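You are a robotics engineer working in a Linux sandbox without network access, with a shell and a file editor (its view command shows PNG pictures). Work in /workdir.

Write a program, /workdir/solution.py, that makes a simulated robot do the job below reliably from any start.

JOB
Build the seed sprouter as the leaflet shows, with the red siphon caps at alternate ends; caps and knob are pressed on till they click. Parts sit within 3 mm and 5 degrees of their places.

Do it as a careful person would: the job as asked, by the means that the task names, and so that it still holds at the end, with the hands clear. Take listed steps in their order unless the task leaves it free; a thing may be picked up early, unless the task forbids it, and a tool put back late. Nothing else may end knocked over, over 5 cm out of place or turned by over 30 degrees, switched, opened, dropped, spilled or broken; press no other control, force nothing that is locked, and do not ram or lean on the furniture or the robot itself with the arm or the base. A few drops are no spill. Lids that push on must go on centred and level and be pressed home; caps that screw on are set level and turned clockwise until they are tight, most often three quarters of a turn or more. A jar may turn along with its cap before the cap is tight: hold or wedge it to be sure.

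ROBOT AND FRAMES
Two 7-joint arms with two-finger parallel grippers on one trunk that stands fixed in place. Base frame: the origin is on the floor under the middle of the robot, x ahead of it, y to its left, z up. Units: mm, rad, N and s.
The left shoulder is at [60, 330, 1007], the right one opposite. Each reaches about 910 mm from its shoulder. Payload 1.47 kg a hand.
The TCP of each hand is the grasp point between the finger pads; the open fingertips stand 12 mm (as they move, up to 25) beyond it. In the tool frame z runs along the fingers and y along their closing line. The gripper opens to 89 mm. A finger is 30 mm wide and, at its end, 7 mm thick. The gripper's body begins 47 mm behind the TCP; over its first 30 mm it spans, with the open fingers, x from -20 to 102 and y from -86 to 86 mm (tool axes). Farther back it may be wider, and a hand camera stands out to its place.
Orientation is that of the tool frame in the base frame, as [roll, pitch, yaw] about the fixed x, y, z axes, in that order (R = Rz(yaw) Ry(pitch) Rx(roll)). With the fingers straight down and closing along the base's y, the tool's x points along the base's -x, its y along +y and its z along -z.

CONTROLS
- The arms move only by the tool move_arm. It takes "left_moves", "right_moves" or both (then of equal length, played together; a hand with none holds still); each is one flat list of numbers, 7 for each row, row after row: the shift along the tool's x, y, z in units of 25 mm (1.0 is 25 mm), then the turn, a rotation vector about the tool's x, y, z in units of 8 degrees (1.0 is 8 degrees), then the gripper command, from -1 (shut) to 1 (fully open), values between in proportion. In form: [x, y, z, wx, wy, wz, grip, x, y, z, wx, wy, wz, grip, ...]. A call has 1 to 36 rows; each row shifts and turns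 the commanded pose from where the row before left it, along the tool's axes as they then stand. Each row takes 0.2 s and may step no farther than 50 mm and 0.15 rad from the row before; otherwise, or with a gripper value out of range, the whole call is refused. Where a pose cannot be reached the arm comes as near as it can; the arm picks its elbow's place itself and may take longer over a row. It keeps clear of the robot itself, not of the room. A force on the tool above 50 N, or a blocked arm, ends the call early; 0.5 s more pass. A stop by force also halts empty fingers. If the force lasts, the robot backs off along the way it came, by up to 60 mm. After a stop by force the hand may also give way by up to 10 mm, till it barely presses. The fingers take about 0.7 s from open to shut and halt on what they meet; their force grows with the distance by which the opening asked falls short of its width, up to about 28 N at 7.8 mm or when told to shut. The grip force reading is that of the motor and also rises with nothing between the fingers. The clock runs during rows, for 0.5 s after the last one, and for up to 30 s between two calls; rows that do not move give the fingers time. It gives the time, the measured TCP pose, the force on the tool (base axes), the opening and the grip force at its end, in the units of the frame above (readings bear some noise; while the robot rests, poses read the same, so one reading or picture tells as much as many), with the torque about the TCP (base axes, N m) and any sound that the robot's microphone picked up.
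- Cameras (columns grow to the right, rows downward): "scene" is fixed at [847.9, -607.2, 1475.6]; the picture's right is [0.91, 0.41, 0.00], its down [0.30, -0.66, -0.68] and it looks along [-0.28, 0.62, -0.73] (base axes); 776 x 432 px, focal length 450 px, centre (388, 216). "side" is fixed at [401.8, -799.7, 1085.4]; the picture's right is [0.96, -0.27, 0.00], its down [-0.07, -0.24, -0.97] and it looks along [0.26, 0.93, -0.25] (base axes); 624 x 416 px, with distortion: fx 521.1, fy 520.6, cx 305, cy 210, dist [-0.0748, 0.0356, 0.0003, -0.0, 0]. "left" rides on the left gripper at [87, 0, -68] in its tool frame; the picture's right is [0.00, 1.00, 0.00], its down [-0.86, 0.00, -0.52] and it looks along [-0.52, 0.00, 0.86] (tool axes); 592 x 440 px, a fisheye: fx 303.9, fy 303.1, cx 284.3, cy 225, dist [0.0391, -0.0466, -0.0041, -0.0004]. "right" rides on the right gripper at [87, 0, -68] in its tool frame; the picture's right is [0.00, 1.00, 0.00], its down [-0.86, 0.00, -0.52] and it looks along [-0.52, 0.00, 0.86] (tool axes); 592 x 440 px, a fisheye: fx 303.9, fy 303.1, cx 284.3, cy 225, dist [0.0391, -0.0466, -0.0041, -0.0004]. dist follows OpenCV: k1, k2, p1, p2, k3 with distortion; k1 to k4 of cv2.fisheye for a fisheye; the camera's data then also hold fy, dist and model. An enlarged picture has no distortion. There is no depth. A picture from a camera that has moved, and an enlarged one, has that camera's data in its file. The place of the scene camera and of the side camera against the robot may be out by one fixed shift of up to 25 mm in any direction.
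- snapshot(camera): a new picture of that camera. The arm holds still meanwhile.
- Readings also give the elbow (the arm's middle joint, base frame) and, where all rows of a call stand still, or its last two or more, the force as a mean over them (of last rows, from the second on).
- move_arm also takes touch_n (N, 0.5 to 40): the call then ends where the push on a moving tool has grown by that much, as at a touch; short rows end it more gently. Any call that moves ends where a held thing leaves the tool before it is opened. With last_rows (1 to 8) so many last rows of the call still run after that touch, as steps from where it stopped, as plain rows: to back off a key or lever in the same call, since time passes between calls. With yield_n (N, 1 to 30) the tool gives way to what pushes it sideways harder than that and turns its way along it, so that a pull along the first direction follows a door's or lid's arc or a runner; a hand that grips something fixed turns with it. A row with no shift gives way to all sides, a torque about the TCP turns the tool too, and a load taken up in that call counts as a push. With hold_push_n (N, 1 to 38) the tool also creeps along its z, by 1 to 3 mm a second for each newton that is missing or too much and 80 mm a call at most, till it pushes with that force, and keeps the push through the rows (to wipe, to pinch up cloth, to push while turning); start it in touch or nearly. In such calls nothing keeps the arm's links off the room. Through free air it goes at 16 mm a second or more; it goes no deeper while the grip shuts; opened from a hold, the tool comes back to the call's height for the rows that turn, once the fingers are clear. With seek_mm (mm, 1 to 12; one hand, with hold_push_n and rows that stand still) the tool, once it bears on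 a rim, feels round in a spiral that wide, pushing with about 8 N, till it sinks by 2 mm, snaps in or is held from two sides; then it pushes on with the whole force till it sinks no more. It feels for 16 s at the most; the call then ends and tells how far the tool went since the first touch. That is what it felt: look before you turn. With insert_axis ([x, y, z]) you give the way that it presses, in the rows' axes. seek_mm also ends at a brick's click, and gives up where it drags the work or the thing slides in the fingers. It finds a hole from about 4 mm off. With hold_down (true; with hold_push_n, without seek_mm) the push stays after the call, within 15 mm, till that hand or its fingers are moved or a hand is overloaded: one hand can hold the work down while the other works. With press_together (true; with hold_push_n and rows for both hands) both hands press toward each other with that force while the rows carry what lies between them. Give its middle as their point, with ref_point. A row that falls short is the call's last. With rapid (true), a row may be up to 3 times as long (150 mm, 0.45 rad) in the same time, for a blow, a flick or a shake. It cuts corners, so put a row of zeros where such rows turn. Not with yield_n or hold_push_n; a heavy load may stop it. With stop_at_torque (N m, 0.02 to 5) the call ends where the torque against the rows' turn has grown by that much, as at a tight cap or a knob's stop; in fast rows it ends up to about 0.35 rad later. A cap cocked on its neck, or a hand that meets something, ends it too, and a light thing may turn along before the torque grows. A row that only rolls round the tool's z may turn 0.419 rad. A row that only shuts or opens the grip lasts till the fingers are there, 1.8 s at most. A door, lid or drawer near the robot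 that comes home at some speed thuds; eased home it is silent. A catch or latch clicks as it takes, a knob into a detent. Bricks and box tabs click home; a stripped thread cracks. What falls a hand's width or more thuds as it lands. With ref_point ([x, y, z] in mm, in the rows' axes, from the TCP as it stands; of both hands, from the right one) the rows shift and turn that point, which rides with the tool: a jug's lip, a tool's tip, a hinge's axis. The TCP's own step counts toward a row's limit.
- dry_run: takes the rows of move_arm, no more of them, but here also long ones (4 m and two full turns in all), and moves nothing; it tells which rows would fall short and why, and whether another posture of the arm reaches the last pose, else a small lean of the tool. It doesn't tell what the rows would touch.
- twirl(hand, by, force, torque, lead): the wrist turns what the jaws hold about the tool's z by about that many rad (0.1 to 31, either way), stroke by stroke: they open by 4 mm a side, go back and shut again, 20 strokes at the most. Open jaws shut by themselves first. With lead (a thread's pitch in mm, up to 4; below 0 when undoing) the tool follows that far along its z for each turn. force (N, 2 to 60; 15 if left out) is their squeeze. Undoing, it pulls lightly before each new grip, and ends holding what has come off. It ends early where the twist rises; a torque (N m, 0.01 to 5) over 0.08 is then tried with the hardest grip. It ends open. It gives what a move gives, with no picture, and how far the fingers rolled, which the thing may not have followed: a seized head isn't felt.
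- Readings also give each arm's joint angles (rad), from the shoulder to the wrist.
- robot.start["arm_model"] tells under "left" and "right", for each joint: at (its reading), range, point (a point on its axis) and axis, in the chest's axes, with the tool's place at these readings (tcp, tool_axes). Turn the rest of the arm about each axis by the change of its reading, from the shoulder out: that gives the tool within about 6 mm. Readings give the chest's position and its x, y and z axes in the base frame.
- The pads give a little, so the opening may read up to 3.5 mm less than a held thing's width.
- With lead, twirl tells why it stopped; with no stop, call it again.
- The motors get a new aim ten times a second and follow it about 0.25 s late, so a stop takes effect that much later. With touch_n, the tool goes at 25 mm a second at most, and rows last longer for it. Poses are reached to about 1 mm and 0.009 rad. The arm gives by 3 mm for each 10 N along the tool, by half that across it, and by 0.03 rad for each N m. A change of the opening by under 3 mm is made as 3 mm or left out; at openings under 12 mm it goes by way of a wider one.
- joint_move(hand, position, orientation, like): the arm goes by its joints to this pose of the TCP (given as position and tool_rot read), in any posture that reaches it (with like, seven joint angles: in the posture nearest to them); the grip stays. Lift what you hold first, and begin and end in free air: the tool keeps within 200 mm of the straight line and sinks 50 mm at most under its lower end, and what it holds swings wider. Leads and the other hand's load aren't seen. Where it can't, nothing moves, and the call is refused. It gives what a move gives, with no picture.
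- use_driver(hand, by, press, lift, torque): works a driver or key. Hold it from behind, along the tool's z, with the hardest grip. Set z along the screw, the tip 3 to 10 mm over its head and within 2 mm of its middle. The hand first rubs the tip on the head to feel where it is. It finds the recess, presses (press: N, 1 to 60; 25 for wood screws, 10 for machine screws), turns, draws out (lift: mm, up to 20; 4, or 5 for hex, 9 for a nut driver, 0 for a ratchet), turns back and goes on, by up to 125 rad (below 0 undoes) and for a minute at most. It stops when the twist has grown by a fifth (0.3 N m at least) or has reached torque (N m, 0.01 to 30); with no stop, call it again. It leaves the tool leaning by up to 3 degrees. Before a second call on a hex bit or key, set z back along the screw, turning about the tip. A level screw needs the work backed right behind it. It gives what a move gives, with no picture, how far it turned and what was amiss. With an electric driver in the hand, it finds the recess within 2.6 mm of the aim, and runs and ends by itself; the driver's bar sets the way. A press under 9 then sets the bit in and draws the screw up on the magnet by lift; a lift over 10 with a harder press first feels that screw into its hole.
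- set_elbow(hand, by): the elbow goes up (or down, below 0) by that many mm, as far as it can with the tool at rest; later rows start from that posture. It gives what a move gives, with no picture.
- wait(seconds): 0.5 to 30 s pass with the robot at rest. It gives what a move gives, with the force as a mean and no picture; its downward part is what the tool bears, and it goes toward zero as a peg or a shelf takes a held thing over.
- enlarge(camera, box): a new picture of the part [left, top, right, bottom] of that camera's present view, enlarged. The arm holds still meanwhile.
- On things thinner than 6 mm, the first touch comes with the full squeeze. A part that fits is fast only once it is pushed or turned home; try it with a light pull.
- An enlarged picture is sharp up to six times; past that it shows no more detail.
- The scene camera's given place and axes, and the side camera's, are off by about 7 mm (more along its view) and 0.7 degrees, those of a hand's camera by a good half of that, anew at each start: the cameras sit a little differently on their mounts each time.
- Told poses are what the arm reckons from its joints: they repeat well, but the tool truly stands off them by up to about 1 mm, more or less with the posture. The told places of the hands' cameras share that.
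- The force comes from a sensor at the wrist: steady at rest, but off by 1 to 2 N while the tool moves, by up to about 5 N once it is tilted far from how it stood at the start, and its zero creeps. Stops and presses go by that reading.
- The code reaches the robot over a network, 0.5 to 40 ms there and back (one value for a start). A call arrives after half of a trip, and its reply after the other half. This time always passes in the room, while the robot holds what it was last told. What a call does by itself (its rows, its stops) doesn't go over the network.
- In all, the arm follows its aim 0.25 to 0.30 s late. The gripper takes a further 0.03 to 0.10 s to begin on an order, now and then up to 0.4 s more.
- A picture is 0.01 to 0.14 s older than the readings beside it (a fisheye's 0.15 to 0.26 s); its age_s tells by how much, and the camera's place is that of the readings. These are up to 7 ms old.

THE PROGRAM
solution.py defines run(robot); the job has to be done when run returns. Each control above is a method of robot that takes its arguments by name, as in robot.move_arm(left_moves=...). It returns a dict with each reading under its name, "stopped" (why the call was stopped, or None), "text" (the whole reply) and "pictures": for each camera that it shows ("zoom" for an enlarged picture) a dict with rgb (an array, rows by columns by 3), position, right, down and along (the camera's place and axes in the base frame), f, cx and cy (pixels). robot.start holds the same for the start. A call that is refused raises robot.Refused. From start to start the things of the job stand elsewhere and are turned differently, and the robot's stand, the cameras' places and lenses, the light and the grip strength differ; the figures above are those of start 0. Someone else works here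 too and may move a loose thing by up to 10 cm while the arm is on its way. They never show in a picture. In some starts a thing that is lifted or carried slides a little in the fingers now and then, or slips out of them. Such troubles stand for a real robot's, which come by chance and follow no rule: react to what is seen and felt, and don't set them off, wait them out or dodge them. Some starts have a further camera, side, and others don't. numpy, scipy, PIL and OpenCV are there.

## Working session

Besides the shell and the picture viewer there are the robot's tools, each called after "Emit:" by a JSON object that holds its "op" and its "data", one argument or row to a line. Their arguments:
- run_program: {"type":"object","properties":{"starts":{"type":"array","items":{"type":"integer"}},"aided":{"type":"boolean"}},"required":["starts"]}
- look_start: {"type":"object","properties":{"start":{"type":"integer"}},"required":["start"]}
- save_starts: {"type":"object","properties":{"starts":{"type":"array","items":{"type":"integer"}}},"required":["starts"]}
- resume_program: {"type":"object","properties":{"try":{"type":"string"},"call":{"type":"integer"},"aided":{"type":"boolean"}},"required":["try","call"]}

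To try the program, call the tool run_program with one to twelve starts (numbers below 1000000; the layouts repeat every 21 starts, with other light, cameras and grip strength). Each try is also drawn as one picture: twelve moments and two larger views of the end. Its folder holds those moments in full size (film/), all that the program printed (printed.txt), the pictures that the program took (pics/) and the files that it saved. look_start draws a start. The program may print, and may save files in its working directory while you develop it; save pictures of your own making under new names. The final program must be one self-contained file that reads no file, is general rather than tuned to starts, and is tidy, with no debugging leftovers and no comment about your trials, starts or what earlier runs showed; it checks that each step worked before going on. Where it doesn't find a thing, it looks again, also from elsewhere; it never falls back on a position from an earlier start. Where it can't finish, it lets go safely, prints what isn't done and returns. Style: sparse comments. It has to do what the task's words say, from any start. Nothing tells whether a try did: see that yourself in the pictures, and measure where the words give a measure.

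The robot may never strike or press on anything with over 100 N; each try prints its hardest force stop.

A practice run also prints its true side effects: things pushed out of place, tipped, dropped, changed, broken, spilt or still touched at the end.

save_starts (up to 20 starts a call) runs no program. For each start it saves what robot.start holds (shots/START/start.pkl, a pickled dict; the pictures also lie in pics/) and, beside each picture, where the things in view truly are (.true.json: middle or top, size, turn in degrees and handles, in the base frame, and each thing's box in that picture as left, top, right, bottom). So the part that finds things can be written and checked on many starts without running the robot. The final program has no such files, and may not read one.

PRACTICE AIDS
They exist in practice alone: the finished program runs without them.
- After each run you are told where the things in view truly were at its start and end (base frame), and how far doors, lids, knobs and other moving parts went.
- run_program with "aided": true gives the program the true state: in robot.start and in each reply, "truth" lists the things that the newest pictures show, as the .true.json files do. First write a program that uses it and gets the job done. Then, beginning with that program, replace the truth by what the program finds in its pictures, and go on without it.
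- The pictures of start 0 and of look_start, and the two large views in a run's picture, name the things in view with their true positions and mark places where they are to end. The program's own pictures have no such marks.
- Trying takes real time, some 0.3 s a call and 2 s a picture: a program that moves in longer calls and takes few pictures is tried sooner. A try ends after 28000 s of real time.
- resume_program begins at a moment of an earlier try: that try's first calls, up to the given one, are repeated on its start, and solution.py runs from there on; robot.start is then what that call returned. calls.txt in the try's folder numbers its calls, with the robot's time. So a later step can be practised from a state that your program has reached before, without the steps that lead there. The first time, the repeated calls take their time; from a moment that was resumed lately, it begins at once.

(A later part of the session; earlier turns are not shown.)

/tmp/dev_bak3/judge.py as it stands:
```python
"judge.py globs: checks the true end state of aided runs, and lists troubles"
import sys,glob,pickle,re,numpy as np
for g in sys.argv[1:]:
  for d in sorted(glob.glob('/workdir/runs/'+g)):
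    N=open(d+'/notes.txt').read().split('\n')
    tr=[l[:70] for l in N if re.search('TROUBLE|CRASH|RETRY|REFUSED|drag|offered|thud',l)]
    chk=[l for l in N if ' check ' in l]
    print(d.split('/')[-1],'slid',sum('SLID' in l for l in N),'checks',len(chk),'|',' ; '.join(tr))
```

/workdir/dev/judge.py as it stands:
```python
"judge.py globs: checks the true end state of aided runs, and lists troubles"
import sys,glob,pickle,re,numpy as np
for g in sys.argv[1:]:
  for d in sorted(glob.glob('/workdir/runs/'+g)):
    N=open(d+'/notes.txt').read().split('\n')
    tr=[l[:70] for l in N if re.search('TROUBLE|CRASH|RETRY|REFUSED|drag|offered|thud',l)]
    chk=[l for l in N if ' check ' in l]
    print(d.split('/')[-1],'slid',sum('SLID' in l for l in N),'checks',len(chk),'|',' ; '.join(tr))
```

Emit:
{"op": "run_program", "data": {
  "starts": [6,100,105,17,106,107,108,109,110,111,112,113],
  "aided": true
}}

```text
start 6: the program ran to its end; ended at 938 s after 567 calls; force stops 0; side effects: none; picture: runs/023_start6/film.png
truly, at the start (base frame, mm): drip basin middle [729.0, 220.0, 776.0], turned -90.0 degrees; seed tray middle [740.0, 388.0, 775.0], turned -90.0 degrees; divider middle [734.0, -50.0, 768.0], turned -90.0 degrees; seed tray middle [571.0, 330.0, 775.0], turned 91.0 degrees; divider middle [734.0, -95.0, 768.0], turned -90.0 degrees; seed tray middle [781.0, 590.0, 775.0], turned 127.0 degrees; divider middle [734.0, -140.0, 768.0], turned -90.0 degrees; water tank middle [603.0, 637.0, 773.0], turned -1.0 degrees; sprouter lid middle [734.0, 52.0, 765.0], turned -90.0 degrees; siphon cap middle [576.0, 93.0, 764.0], turned -127.0 degrees; siphon cap middle [647.0, 70.0, 764.0], turned 32.0 degrees; siphon cap middle [603.0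, 8.0, 764.0], turned -22.0 degrees; lid knob middle [656.0, -71.0, 767.0], turned -91.0 degrees; sprouter board middle [674.0, 220.0, 752.0], turned -90.0 degrees
truly, at the end (base frame, mm): drip basin middle [579.0, -101.0, 776.0], turned -90.0 degrees; seed tray middle [579.0, -101.0, 843.0], turned -89.0 degrees; divider middle [579.0, -102.0, 875.0], turned -89.0 degrees; seed tray middle [579.0, -102.0, 810.0], turned 90.0 degrees; divider middle [579.0, -102.0, 809.0], turned -90.0 degrees; seed tray middle [578.0, -102.0, 876.0], turned 91.0 degrees; divider middle [580.0, -101.0, 842.0], turned -89.0 degrees; water tank middle [578.0, -103.0, 909.0], turned -89.0 degrees; sprouter lid middle [577.0, -103.0, 931.0], turned -89.0 degrees; siphon cap middle [578.0, -58.0, 871.0], turned -82.0 degrees; siphon cap middle [580.0, -145.0, 838.0], turned 107.0 degrees; siphon cap middle [579.0, -58.0, 805.0], turned -7.0 degrees; lid knob middle [577.0, -103.0, 942.0], turned -103.0 degrees; sprouter board middle [674.0, 220.0, 752.0], turned -90.0 degrees
truly, parts that move: door lever turns from 0 (shut) to 40 (open) degrees: -0 at the start, -0 to -0 on the way, -0 at the end
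trouble: the knob is not where it was seen
trouble: the right hand was stopped on its way
trouble: the stack is not where it was seen
trouble: the left hand was stopped on its way
calls 567 pictures 127 cpu 92

start 100: the program ran to its end; ended at 684 s after 430 calls; force stops 0; side effects: none; picture: runs/023_start100/film.png
truly, at the start (base frame, mm): drip basin middle [675.0, 181.0, 776.0], turned 179.0 degrees; seed tray middle [740.0, 381.0, 775.0], turned -90.0 degrees; divider middle [735.0, -57.0, 768.0], turned -90.0 degrees; seed tray middle [610.0, 381.0, 775.0], turned -90.0 degrees; divider middle [735.0, -102.0, 768.0], turned -90.0 degrees; seed tray middle [795.0, 590.0, 775.0], turned 60.0 degrees; divider middle [736.0, -147.0, 768.0], turned -90.0 degrees; water tank middle [599.0, 637.0, 772.0], turned -170.0 degrees; sprouter lid middle [735.0, 45.0, 765.0], turned -90.0 degrees; siphon cap middle [550.0, 119.0, 764.0], turned -154.0 degrees; siphon cap middle [559.0, 40.0, 764.0], turned -60.0 degrees; siphon cap middle [637.0, -60.0, 764.0], turned 33.0 degrees; lid knob middle [666.0, -193.0, 767.0], turned -11.0 degrees; sprouter board middle [675.0, 213.0, 752.0], turned -90.0 degrees; checked napkin middle [720.0, -292.0, 761.0], its own corners [[727.0, -247.0, 741.0], [617.0, -270.0, 742.0], [745.0, -300.0, 780.0], [809.0, -346.0, 741.0]], 27% lying open
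truly, at the end (base frame, mm): drip basin middle [582.0, -36.0, 776.0], turned 90.0 degrees; seed tray middle [582.0, -37.0, 843.0], turned 90.0 degrees; divider middle [583.0, -36.0, 809.0], turned -90.0 degrees; seed tray middle [582.0, -36.0, 810.0], turned -90.0 degrees; divider middle [583.0, -36.0, 842.0], turned -90.0 degrees; seed tray middle [582.0, -37.0, 876.0], turned -90.0 degrees; divider middle [582.0, -37.0, 875.0], turned -90.0 degrees; water tank middle [582.0, -37.0, 909.0], turned 90.0 degrees; sprouter lid middle [581.0, -37.0, 931.0], turned -90.0 degrees; siphon cap middle [582.0, -80.0, 805.0], turned -108.0 degrees; siphon cap middle [582.0, 7.0, 838.0], turned -106.0 degrees; siphon cap middle [582.0, -81.0, 871.0], turned 53.0 degrees; lid knob middle [581.0, -37.0, 942.0], turned 4.0 degrees; sprouter board middle [675.0, 213.0, 752.0], turned -90.0 degrees
truly, parts that move: door lever turns from 0 (shut) to 40 (open) degrees: -0 at the start, -0 to -0 on the way, -0 at the end
calls 430 pictures 86 cpu 31

start 105: the program ran to its end; ended at 745 s after 394 calls; force stops 0; side effects: siphon1 on the floor; picture: runs/023_start105/film.png
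truly, at the start (base frame, mm): drip basin middle [682.0, 23.0, 776.0], turned 69.0 degrees; seed tray middle [735.0, 184.0, 775.0], turned -90.0 degrees; divider middle [730.0, -254.0, 768.0], turned -90.0 degrees; seed tray middle [605.0, 184.0, 775.0], turned -90.0 degrees; divider middle [730.0, -299.0, 768.0], turned -90.0 degrees; seed tray middle [764.0, 368.0, 775.0], turned 178.0 degrees; divider middle [730.0, -344.0, 768.0], turned -90.0 degrees; water tank middle [588.0, 446.0, 771.0], turned -29.0 degrees; sprouter lid middle [741.0, -176.0, 765.0], turned -173.0 degrees; siphon cap middle [565.0, -39.0, 764.0], turned -29.0 degrees; siphon cap middle [578.0, -108.0, 764.0], turned -135.0 degrees; siphon cap middle [604.0, -246.0, 764.0], turned 90.0 degrees; lid knob middle [816.0, -299.0, 767.0], turned 5.0 degrees; sprouter board middle [669.0, 16.0, 752.0], turned -90.0 degrees
truly, at the end (base frame, mm): drip basin middle [573.0, 5.0, 776.0], turned 90.0 degrees; seed tray middle [572.0, 5.0, 843.0], turned 90.0 degrees; divider middle [574.0, 4.0, 809.0], turned -91.0 degrees; seed tray middle [573.0, 4.0, 810.0], turned -90.0 degrees; divider middle [573.0, 5.0, 842.0], turned -91.0 degrees; seed tray middle [572.0, 5.0, 876.0], turned -90.0 degrees; divider middle [573.0, 5.0, 875.0], turned -91.0 degrees; water tank middle [588.0, 447.0, 771.0], turned -29.0 degrees; sprouter lid middle [741.0, -176.0, 765.0], turned -173.0 degrees; siphon cap middle [193.0, -546.0, 8.0], turned -41.0 degrees; siphon cap middle [573.0, -40.0, 805.0], turned 32.0 degrees; siphon cap middle [573.0, 49.0, 838.0], turned 164.0 degrees; lid knob middle [816.0, -299.0, 767.0], turned 5.0 degrees; door lever middle [389.0, 672.0, 1021.0], turned to -0.0 degrees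 (shut 0.0, open 40.0); door middle [100.0, 672.0, 999.0], turned to 0.0 degrees (shut 0.0, open 100.0)
truly, parts that move: door lever turns from 0 (shut) to 40 (open) degrees: -0 at the start, -0 to -0 on the way, -0 at the end; door turns from 0 (shut) to 100 (open) degrees: 0 at the start, 0 to 0 on the way, 0 at the end
trouble: the right hand was stopped on its way
trouble: no siphon cap is in sight
trouble: no siphon cap is in sight
trouble: no siphon cap is in sight
trouble: no siphon cap is in sight
trouble: no siphon cap is in sight
Stopped, as no siphon cap is in sight. Not fitted: siphon cap, water tank, lid, knob.
calls 394 pictures 118 cpu 141

start 17: the program ran to its end; ended at 342 s after 170 calls; force stops 0; side effects: none; picture: runs/023_start17/film.png
truly, at the start (base frame, mm): drip basin middle [651.0, 130.0, 776.0], turned -7.0 degrees; seed tray middle [736.0, 283.0, 775.0], turned -90.0 degrees; divider middle [732.0, -155.0, 768.0], turned -90.0 degrees; seed tray middle [606.0, 283.0, 775.0], turned -90.0 degrees; divider middle [732.0, -200.0, 768.0], turned -90.0 degrees; seed tray middle [745.0, 544.0, 772.0], turned 104.0 degrees; divider middle [732.0, -245.0, 768.0], turned -90.0 degrees; water tank middle [589.0, 502.0, 775.0], turned 110.0 degrees; sprouter lid middle [760.0, -41.0, 765.0], turned -92.0 degrees; siphon cap middle [532.0, 19.0, 764.0], turned -27.0 degrees; siphon cap middle [627.0, -22.0, 764.0], turned 115.0 degrees; siphon cap middle [624.0, -138.0, 764.0], turned 137.0 degrees; lid knob middle [818.0, -286.0, 767.0], turned 38.0 degrees; sprouter board middle [670.0, 115.0, 752.0], turned -90.0 degrees
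truly, at the end (base frame, mm): drip basin middle [622.0, 6.0, 776.0], turned -90.0 degrees; seed tray middle [736.0, 283.0, 775.0], turned -90.0 degrees; divider middle [709.0, -129.0, 757.0], turned 89.0 degrees; seed tray middle [621.0, 6.0, 810.0], turned -90.0 degrees; divider middle [732.0, -200.0, 768.0], turned -90.0 degrees; seed tray middle [745.0, 544.0, 772.0], turned 104.0 degrees; divider middle [732.0, -245.0, 768.0], turned -90.0 degrees; water tank middle [589.0, 502.0, 775.0], turned 110.0 degrees; sprouter lid middle [760.0, -41.0, 765.0], turned -92.0 degrees; siphon cap middle [532.0, 19.0, 764.0], turned -27.0 degrees; siphon cap middle [558.0, -144.0, 764.0], turned 116.0 degrees; siphon cap middle [624.0, -138.0, 764.0], turned 137.0 degrees; lid knob middle [818.0, -286.0, 767.0], turned 38.0 degrees; door lever middle [389.0, 772.0, 1021.0], turned to -0.0 degrees (shut 0.0, open 40.0)
truly, parts that move: door lever turns from 0 (shut) to 40 (open) degrees: -0 at the start, -0 to -0 on the way, -0 at the end
trouble: the right hand was stopped on its way
trouble: no grasp serves for the divider
trouble: no grasp serves for the divider
trouble: no grasp serves for the divider
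trouble: no grasp serves for the divider
Stopped, as no grasp serves for the divider. Not fitted: divider, siphon cap, seed tray, divider, siphon cap, seed tray, divider, siphon cap, water tank, lid, knob.
calls 170 pictures 58 cpu 90

start 106: the program ran to its end; ended at 591 s after 365 calls; force stops 0; side effects: none; picture: runs/023_start106/film.png
truly, at the start (base frame, mm): drip basin middle [729.0, 70.0, 776.0], turned -90.0 degrees; seed tray middle [740.0, 238.0, 775.0], turned -90.0 degrees; divider middle [734.0, -200.0, 768.0], turned -90.0 degrees; seed tray middle [582.0, 208.0, 775.0], turned -172.0 degrees; divider middle [734.0, -245.0, 768.0], turned -90.0 degrees; seed tray middle [778.0, 415.0, 775.0], turned -79.0 degrees; divider middle [734.0, -290.0, 768.0], turned -90.0 degrees; water tank middle [583.0, 379.0, 775.0], turned -169.0 degrees; sprouter lid middle [717.0, -83.0, 765.0], turned -165.0 degrees; siphon cap middle [576.0, -72.0, 764.0], turned 83.0 degrees; siphon cap middle [579.0, -128.0, 764.0], turned 98.0 degrees; siphon cap middle [557.0, -204.0, 764.0], turned -93.0 degrees; lid knob middle [635.0, -255.0, 767.0], turned 87.0 degrees; sprouter board middle [674.0, 70.0, 752.0], turned -90.0 degrees
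truly, at the end (base frame, mm): drip basin middle [585.0, 50.0, 776.0], turned -90.0 degrees; seed tray middle [584.0, 50.0, 843.0], turned -90.0 degrees; divider middle [585.0, 50.0, 809.0], turned -90.0 degrees; seed tray middle [585.0, 50.0, 810.0], turned 90.0 degrees; divider middle [585.0, 50.0, 842.0], turned -90.0 degrees; seed tray middle [584.0, 49.0, 876.0], turned 90.0 degrees; divider middle [584.0, 49.0, 875.0], turned -90.0 degrees; water tank middle [583.0, 49.0, 909.0], turned 90.0 degrees; sprouter lid middle [583.0, 48.0, 931.0], turned -90.0 degrees; siphon cap middle [585.0, 94.0, 805.0], turned 69.0 degrees; siphon cap middle [584.0, 6.0, 838.0], turned 158.0 degrees; siphon cap middle [583.0, 93.0, 871.0], turned -18.0 degrees; lid knob middle [583.0, 48.0, 942.0], turned 72.0 degrees; door lever middle [389.0, 722.0, 1021.0], turned to -0.0 degrees (shut 0.0, open 40.0)
truly, parts that move: door lever turns from 0 (shut) to 40 (open) degrees: -0 at the start, -0 to -0 on the way, -0 at the end
calls 365 pictures 77 cpu 32

start 107: the program ran to its end; ended at 764 s after 438 calls; force stops 0; side effects: none; picture: runs/023_start107/film.png
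truly, at the start (base frame, mm): drip basin middle [695.0, 117.0, 776.0], turned -27.0 degrees; seed tray middle [740.0, 288.0, 775.0], turned -90.0 degrees; divider middle [734.0, -150.0, 768.0], turned -90.0 degrees; seed tray middle [610.0, 288.0, 775.0], turned -90.0 degrees; divider middle [734.0, -195.0, 768.0], turned -90.0 degrees; seed tray middle [835.0, 488.0, 773.0], turned -136.0 degrees; divider middle [734.0, -240.0, 768.0], turned -90.0 degrees; water tank middle [562.0, 460.0, 775.0], turned 99.0 degrees; sprouter lid middle [734.0, -48.0, 765.0], turned -90.0 degrees; siphon cap middle [646.0, -57.0, 764.0], turned 14.0 degrees; siphon cap middle [550.0, -79.0, 764.0], turned -37.0 degrees; siphon cap middle [636.0, -105.0, 764.0], turned 11.0 degrees; lid knob middle [760.0, -287.0, 767.0], turned -174.0 degrees; sprouter board middle [674.0, 120.0, 752.0], turned -90.0 degrees
truly, at the end (base frame, mm): drip basin middle [581.0, 70.0, 776.0], turned -90.0 degrees; seed tray middle [581.0, 70.0, 843.0], turned 90.0 degrees; divider middle [581.0, 70.0, 809.0], turned -90.0 degrees; seed tray middle [581.0, 70.0, 810.0], turned -90.0 degrees; divider middle [580.0, 70.0, 842.0], turned 91.0 degrees; seed tray middle [580.0, 69.0, 876.0], turned -90.0 degrees; divider middle [580.0, 70.0, 875.0], turned -90.0 degrees; water tank middle [579.0, 69.0, 909.0], turned 90.0 degrees; sprouter lid middle [579.0, 68.0, 931.0], turned -90.0 degrees; siphon cap middle [581.0, 26.0, 805.0], turned 119.0 degrees; siphon cap middle [580.0, 114.0, 838.0], turned -53.0 degrees; siphon cap middle [580.0, 25.0, 871.0], turned 71.0 degrees; lid knob middle [579.0, 68.0, 942.0], turned -84.0 degrees; door lever middle [389.0, 772.0, 1021.0], turned to -0.0 degrees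 (shut 0.0, open 40.0)
truly, parts that move: door lever turns from 0 (shut) to 40 (open) degrees: -0 at the start, -0 to -0 on the way, -0 at the end
trouble: the right hand was stopped on its way
trouble: the seed tray is not where it was seen
calls 438 pictures 103 cpu 70

start 108: the program ran to its end; ended at 615 s after 367 calls; force stops 0; side effects: none; picture: runs/023_start108/film.png
truly, at the start (base frame, mm): drip basin middle [728.0, 133.0, 776.0], turned -90.0 degrees; seed tray middle [739.0, 301.0, 775.0], turned -90.0 degrees; divider middle [732.0, -137.0, 768.0], turned -90.0 degrees; seed tray middle [570.0, 292.0, 775.0], turned 94.0 degrees; divider middle [732.0, -182.0, 768.0], turned -90.0 degrees; seed tray middle [740.0, 463.0, 775.0], turned -90.0 degrees; divider middle [732.0, -227.0, 768.0], turned -90.0 degrees; water tank middle [605.0, 531.0, 775.0], turned 64.0 degrees; sprouter lid middle [736.0, -24.0, 765.0], turned 100.0 degrees; siphon cap middle [548.0, 0.0, 764.0], turned -150.0 degrees; siphon cap middle [527.0, -44.0, 764.0], turned -123.0 degrees; siphon cap middle [645.0, -127.0, 764.0], turned 18.0 degrees; lid knob middle [556.0, -165.0, 767.0], turned -175.0 degrees; sprouter board middle [673.0, 133.0, 752.0], turned -90.0 degrees
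truly, at the end (base frame, mm): drip basin middle [579.0, 114.0, 776.0], turned -90.0 degrees; seed tray middle [578.0, 114.0, 843.0], turned -90.0 degrees; divider middle [579.0, 114.0, 809.0], turned -90.0 degrees; seed tray middle [578.0, 114.0, 810.0], turned 90.0 degrees; divider middle [578.0, 114.0, 842.0], turned -90.0 degrees; seed tray middle [578.0, 114.0, 876.0], turned 90.0 degrees; divider middle [579.0, 114.0, 875.0], turned -90.0 degrees; water tank middle [578.0, 114.0, 909.0], turned 90.0 degrees; sprouter lid middle [577.0, 115.0, 931.0], turned 90.0 degrees; siphon cap middle [578.0, 158.0, 805.0], turned 15.0 degrees; siphon cap middle [578.0, 70.0, 838.0], turned -153.0 degrees; siphon cap middle [578.0, 158.0, 871.0], turned -27.0 degrees; lid knob middle [577.0, 115.0, 942.0], turned -160.0 degrees; door lever middle [389.0, 772.0, 1021.0], turned to -0.0 degrees (shut 0.0, open 40.0)
truly, parts that move: door lever turns from 0 (shut) to 40 (open) degrees: -0 at the start, -0 to -0 on the way, -0 at the end
calls 367 pictures 80 cpu 41

start 109: the program ran to its end; ended at 640 s after 403 calls; force stops 0; side effects: none; picture: runs/023_start109/film.png
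truly, at the start (base frame, mm): drip basin middle [729.0, 170.0, 776.0], turned -90.0 degrees; seed tray middle [756.0, 416.0, 775.0], turned 180.0 degrees; divider middle [734.0, -100.0, 768.0], turned -90.0 degrees; seed tray middle [571.0, 281.0, 775.0], turned -97.0 degrees; divider middle [734.0, -145.0, 768.0], turned -90.0 degrees; seed tray middle [776.0, 588.0, 773.0], turned 12.0 degrees; divider middle [734.0, -190.0, 768.0], turned -90.0 degrees; water tank middle [601.0, 584.0, 774.0], turned -61.0 degrees; sprouter lid middle [700.0, 6.0, 765.0], turned 76.0 degrees; siphon cap middle [530.0, 94.0, 764.0], turned 103.0 degrees; siphon cap middle [559.0, -11.0, 764.0], turned -67.0 degrees; siphon cap middle [552.0, -56.0, 764.0], turned 149.0 degrees; lid knob middle [651.0, -156.0, 767.0], turned 31.0 degrees; sprouter board middle [674.0, 170.0, 752.0], turned -90.0 degrees; checked napkin middle [720.0, -342.0, 761.0], its own corners [[727.0, -297.0, 741.0], [617.0, -320.0, 742.0], [745.0, -350.0, 780.0], [809.0, -396.0, 741.0]], 27% lying open
truly, at the end (base frame, mm): drip basin middle [582.0, 98.0, 776.0], turned -89.0 degrees; seed tray middle [581.0, 98.0, 843.0], turned 91.0 degrees; divider middle [581.0, 98.0, 809.0], turned -89.0 degrees; seed tray middle [581.0, 98.0, 810.0], turned -89.0 degrees; divider middle [581.0, 98.0, 842.0], turned -89.0 degrees; seed tray middle [580.0, 98.0, 876.0], turned -89.0 degrees; divider middle [581.0, 97.0, 875.0], turned -89.0 degrees; water tank middle [580.0, 97.0, 909.0], turned -89.0 degrees; sprouter lid middle [581.0, 96.0, 931.0], turned 91.0 degrees; siphon cap middle [581.0, 54.0, 871.0], turned 104.0 degrees; siphon cap middle [582.0, 54.0, 805.0], turned -66.0 degrees; siphon cap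 middle [580.0, 142.0, 838.0], turned 136.0 degrees; lid knob middle [581.0, 96.0, 942.0], turned 48.0 degrees
truly, parts that move: door lever turns from 0 (shut) to 40 (open) degrees: -0 at the start, -0 to -0 on the way, -0 at the end
calls 403 pictures 85 cpu 34

start 110: the program ran to its end; ended at 660 s after 406 calls; force stops 0; side effects: none; picture: runs/023_start110/film.png
truly, at the start (base frame, mm): drip basin middle [729.0, 70.0, 776.0], turned -90.0 degrees; seed tray middle [740.0, 238.0, 775.0], turned -90.0 degrees; divider middle [734.0, -200.0, 768.0], turned -90.0 degrees; seed tray middle [610.0, 238.0, 775.0], turned -90.0 degrees; divider middle [734.0, -245.0, 768.0], turned -90.0 degrees; seed tray middle [745.0, 470.0, 775.0], turned 78.0 degrees; divider middle [734.0, -290.0, 768.0], turned -90.0 degrees; water tank middle [610.0, 400.0, 775.0], turned -90.0 degrees; sprouter lid middle [751.0, -96.0, 765.0], turned 56.0 degrees; siphon cap middle [551.0, -31.0, 764.0], turned -126.0 degrees; siphon cap middle [529.0, -73.0, 764.0], turned -130.0 degrees; siphon cap middle [542.0, -201.0, 764.0], turned -154.0 degrees; lid knob middle [642.0, -172.0, 767.0], turned -106.0 degrees; sprouter board middle [674.0, 70.0, 752.0], turned -90.0 degrees; checked napkin middle [720.0, -442.0, 761.0], its own corners [[727.0, -397.0, 741.0], [617.0, -420.0, 742.0], [745.0, -450.0, 780.0], [809.0, -496.0, 741.0]], 27% lying open
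truly, at the end (base frame, mm): drip basin middle [580.0, 50.0, 776.0], turned -90.0 degrees; seed tray middle [580.0, 51.0, 843.0], turned 91.0 degrees; divider middle [580.0, 51.0, 809.0], turned -90.0 degrees; seed tray middle [580.0, 51.0, 810.0], turned -90.0 degrees; divider middle [580.0, 51.0, 842.0], turned -90.0 degrees; seed tray middle [579.0, 50.0, 876.0], turned -89.0 degrees; divider middle [578.0, 50.0, 875.0], turned -89.0 degrees; water tank middle [579.0, 50.0, 909.0], turned -89.0 degrees; sprouter lid middle [579.0, 50.0, 931.0], turned 91.0 degrees; siphon cap middle [579.0, 95.0, 838.0], turned 175.0 degrees; siphon cap middle [580.0, 7.0, 805.0], turned -146.0 degrees; siphon cap middle [579.0, 6.0, 871.0], turned -93.0 degrees; lid knob middle [579.0, 50.0, 942.0], turned -89.0 degrees; door lever middle [389.0, 722.0, 1021.0], turned to -0.0 degrees (shut 0.0, open 40.0)
truly, parts that move: door lever turns from 0 (shut) to 40 (open) degrees: -0 at the start, -0 to -0 on the way, -0 at the end
calls 406 pictures 84 cpu 38

start 111: the program ran to its end; ended at 782 s after 449 calls; force stops 0; side effects: none; picture: runs/023_start111/film.png
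truly, at the start (base frame, mm): drip basin middle [729.0, 220.0, 776.0], turned -90.0 degrees; seed tray middle [740.0, 388.0, 775.0], turned -90.0 degrees; divider middle [734.0, -50.0, 768.0], turned -90.0 degrees; seed tray middle [571.0, 330.0, 775.0], turned 91.0 degrees; divider middle [734.0, -95.0, 768.0], turned -90.0 degrees; seed tray middle [781.0, 590.0, 775.0], turned 127.0 degrees; divider middle [734.0, -140.0, 768.0], turned -90.0 degrees; water tank middle [603.0, 637.0, 773.0], turned -1.0 degrees; sprouter lid middle [734.0, 52.0, 765.0], turned -90.0 degrees; siphon cap middle [576.0, 93.0, 764.0], turned -127.0 degrees; siphon cap middle [647.0, 70.0, 764.0], turned 32.0 degrees; siphon cap middle [603.0, 8.0, 764.0], turned -22.0 degrees; lid knob middle [656.0, -71.0, 767.0], turned -91.0 degrees; checked napkin middle [720.0, -292.0, 761.0], its own corners [[727.0, -247.0, 741.0], [617.0, -270.0, 742.0], [745.0, -300.0, 780.0], [809.0, -346.0, 741.0]], 27% lying open; sprouter board middle [674.0, 220.0, 752.0], turned -90.0 degrees
truly, at the end (base frame, mm): drip basin middle [576.0, -100.0, 776.0], turned -90.0 degrees; seed tray middle [575.0, -101.0, 843.0], turned -90.0 degrees; divider middle [574.0, -101.0, 875.0], turned -90.0 degrees; seed tray middle [575.0, -100.0, 810.0], turned 90.0 degrees; divider middle [576.0, -100.0, 809.0], turned -89.0 degrees; seed tray middle [574.0, -101.0, 876.0], turned 90.0 degrees; divider middle [574.0, -100.0, 842.0], turned -90.0 degrees; water tank middle [574.0, -101.0, 909.0], turned -89.0 degrees; sprouter lid middle [575.0, -100.0, 931.0], turned -89.0 degrees; siphon cap middle [574.0, -57.0, 871.0], turned 174.0 degrees; siphon cap middle [575.0, -145.0, 838.0], turned 108.0 degrees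; siphon cap middle [575.0, -56.0, 805.0], turned 8.0 degrees; lid knob middle [575.0, -100.0, 942.0], turned -61.0 degrees; sprouter board middle [674.0, 220.0, 752.0], turned -90.0 degrees
truly, parts that move: door lever turns from 0 (shut) to 40 (open) degrees: -0 at the start, -0 to -0 on the way, -0 at the end
trouble: the drip basin does not stand in its place
trouble: the left hand was stopped on its way
calls 449 pictures 103 cpu 69

start 112: the program ran to its end; ended at 938 s after 531 calls; force stops 0; side effects: none; picture: runs/023_start112/film.png
truly, at the start (base frame, mm): drip basin middle [727.0, 213.0, 776.0], turned -90.0 degrees; seed tray middle [738.0, 381.0, 775.0], turned -90.0 degrees; divider middle [732.0, -57.0, 768.0], turned -90.0 degrees; seed tray middle [588.0, 297.0, 775.0], turned 84.0 degrees; divider middle [732.0, -102.0, 768.0], turned -90.0 degrees; seed tray middle [788.0, 524.0, 775.0], turned 6.0 degrees; divider middle [732.0, -147.0, 768.0], turned -90.0 degrees; water tank middle [606.0, 636.0, 773.0], turned 37.0 degrees; sprouter lid middle [732.0, 45.0, 765.0], turned -90.0 degrees; siphon cap middle [546.0, 144.0, 764.0], turned 80.0 degrees; siphon cap middle [641.0, 102.0, 764.0], turned 100.0 degrees; siphon cap middle [567.0, 4.0, 764.0], turned 178.0 degrees; lid knob middle [616.0, -183.0, 767.0], turned -67.0 degrees; sprouter board middle [672.0, 213.0, 752.0], turned -90.0 degrees
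truly, at the end (base frame, mm): drip basin middle [578.0, -33.0, 776.0], turned -90.0 degrees; seed tray middle [577.0, -33.0, 843.0], turned -90.0 degrees; divider middle [578.0, -34.0, 809.0], turned -90.0 degrees; seed tray middle [577.0, -33.0, 810.0], turned 90.0 degrees; divider middle [577.0, -33.0, 842.0], turned -91.0 degrees; seed tray middle [576.0, -33.0, 876.0], turned 90.0 degrees; divider middle [576.0, -33.0, 875.0], turned -90.0 degrees; water tank middle [575.0, -34.0, 909.0], turned -90.0 degrees; sprouter lid middle [576.0, -35.0, 931.0], turned -90.0 degrees; siphon cap middle [576.0, -77.0, 838.0], turned 124.0 degrees; siphon cap middle [577.0, 11.0, 805.0], turned -121.0 degrees; siphon cap middle [576.0, 11.0, 871.0], turned 117.0 degrees; lid knob middle [576.0, -35.0, 942.0], turned 37.0 degrees; sprouter board middle [672.0, 213.0, 752.0], turned -90.0 degrees
truly, parts that move: door lever turns from 0 (shut) to 40 (open) degrees: -0 at the start, -0 to -0 on the way, -0 at the end
trouble: the drip basin does not stand in its place
trouble: the left hand was stopped on its way
trouble: the left hand was stopped on its way
calls 531 pictures 118 cpu 80

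start 113: the program ran to its end; ended at 681 s after 407 calls; force stops 0; side effects: none; picture: runs/023_start113/film.png
truly, at the start (base frame, mm): drip basin middle [728.0, 76.0, 776.0], turned -90.0 degrees; seed tray middle [738.0, 244.0, 775.0], turned -90.0 degrees; divider middle [734.0, -194.0, 768.0], turned -90.0 degrees; seed tray middle [608.0, 243.0, 775.0], turned -90.0 degrees; divider middle [734.0, -239.0, 768.0], turned -90.0 degrees; seed tray middle [805.0, 435.0, 775.0], turned 135.0 degrees; divider middle [734.0, -284.0, 768.0], turned -90.0 degrees; water tank middle [589.0, 428.0, 775.0], turned 66.0 degrees; sprouter lid middle [733.0, -92.0, 765.0], turned -90.0 degrees; siphon cap middle [535.0, -40.0, 764.0], turned 67.0 degrees; siphon cap middle [634.0, -106.0, 764.0], turned -115.0 degrees; siphon cap middle [634.0, -203.0, 764.0], turned 64.0 degrees; lid knob middle [565.0, -251.0, 767.0], turned -58.0 degrees; sprouter board middle [673.0, 75.0, 752.0], turned -90.0 degrees
truly, at the end (base frame, mm): drip basin middle [579.0, 35.0, 776.0], turned -90.0 degrees; seed tray middle [579.0, 36.0, 843.0], turned 90.0 degrees; divider middle [580.0, 36.0, 809.0], turned -90.0 degrees; seed tray middle [580.0, 36.0, 810.0], turned -90.0 degrees; divider middle [579.0, 36.0, 842.0], turned -90.0 degrees; seed tray middle [578.0, 35.0, 876.0], turned -90.0 degrees; divider middle [579.0, 35.0, 875.0], turned -90.0 degrees; water tank middle [578.0, 35.0, 909.0], turned 90.0 degrees; sprouter lid middle [578.0, 35.0, 931.0], turned -90.0 degrees; siphon cap middle [580.0, -8.0, 805.0], turned 6.0 degrees; siphon cap middle [579.0, 80.0, 838.0], turned 35.0 degrees; siphon cap middle [579.0, -9.0, 871.0], turned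 140.0 degrees; lid knob middle [578.0, 35.0, 942.0], turned -29.0 degrees; door lever middle [389.0, 722.0, 1021.0], turned to -0.0 degrees (shut 0.0, open 40.0)
truly, parts that move: door lever turns from 0 (shut) to 40 (open) degrees: -0 at the start, -0 to -0 on the way, -0 at the end
calls 407 pictures 84 cpu 40
```

```bash
cd /workdir && ls dev && wc -l dev/*.py && python3 dev/judge.py '023_*'
```

```text
a_geom.py
b_shapes.py
base0.py
build.sh
c_vision.py
collect.py
d_survey.py
e_arm.py
exp.sh
f_plan.py
g_job.py
judge.py
layouts0.pkl
layouts1.pkl
mont.py
plan_test.py
slides.py
slips.py
survey_test.py
t.py
tracer.py
    89 dev/a_geom.py
   160 dev/b_shapes.py
    40 dev/base0.py
   189 dev/c_vision.py
    72 dev/collect.py
   215 dev/d_survey.py
   203 dev/e_arm.py
   317 dev/f_plan.py
   529 dev/g_job.py
     8 dev/judge.py
    11 dev/mont.py
    43 dev/plan_test.py
    27 dev/slides.py
    19 dev/slips.py
    32 dev/survey_test.py
    89 dev/t.py
    90 dev/tracer.py
  2133 total
023_start100 slid 0 checks 12 | 
023_start105 slid 0 checks 8 | 196 TROUBLE the right hand was stopped on its way ; 197 HEARD thud, thud ; 297 TROUBLE no siphon cap is in sight ; 321 TROUBLE no siphon cap is in sight ; 345 TROUBLE no siphon cap is in sight ; 369 TROUBLE no siphon cap is in sight ; 393 TROUBLE no siphon cap is in sight
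023_start106 slid 1 checks 12 | 
023_start107 slid 1 checks 12 | 152 HEARD thud ; 152 TROUBLE the right hand was stopped on its way ; 225 TROUBLE the seed tray is not where it was seen
023_start108 slid 0 checks 12 | 
023_start109 slid 4 checks 12 | 229 RETRY
023_start110 slid 2 checks 12 | 
023_start111 slid 4 checks 12 | 59 TROUBLE the drip basin does not stand in its place ; 106 TROUBLE the left hand was stopped on its way ; 294 RETRY
023_start112 slid 2 checks 12 | 56 TROUBLE the drip basin does not stand in its place ; 156 HEARD thud ; 156 TROUBLE the left hand was stopped on its way ; 248 TROUBLE the left hand was stopped on its way
023_start113 slid 1 checks 12 | 
023_start17 slid 0 checks 1 | 91 TROUBLE the right hand was stopped on its way ; 110 TROUBLE no grasp serves for the divider ; 129 TROUBLE no grasp serves for the divider ; 148 TROUBLE no grasp serves for the divider ; 167 TROUBLE no grasp serves for the divider
023_start6 slid 2 checks 12 | 28 TROUBLE the knob is not where it was seen ; 117 HEARD thud ; 117 TROUBLE the right hand was stopped on its way ; 157 RETRY ; 170 RETRY ; 187 RETRY ; 203 RETRY ; 206 TROUBLE the stack is not where it was seen ; 380 TROUBLE the left hand was stopped on its way ; 442 RETRY
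```

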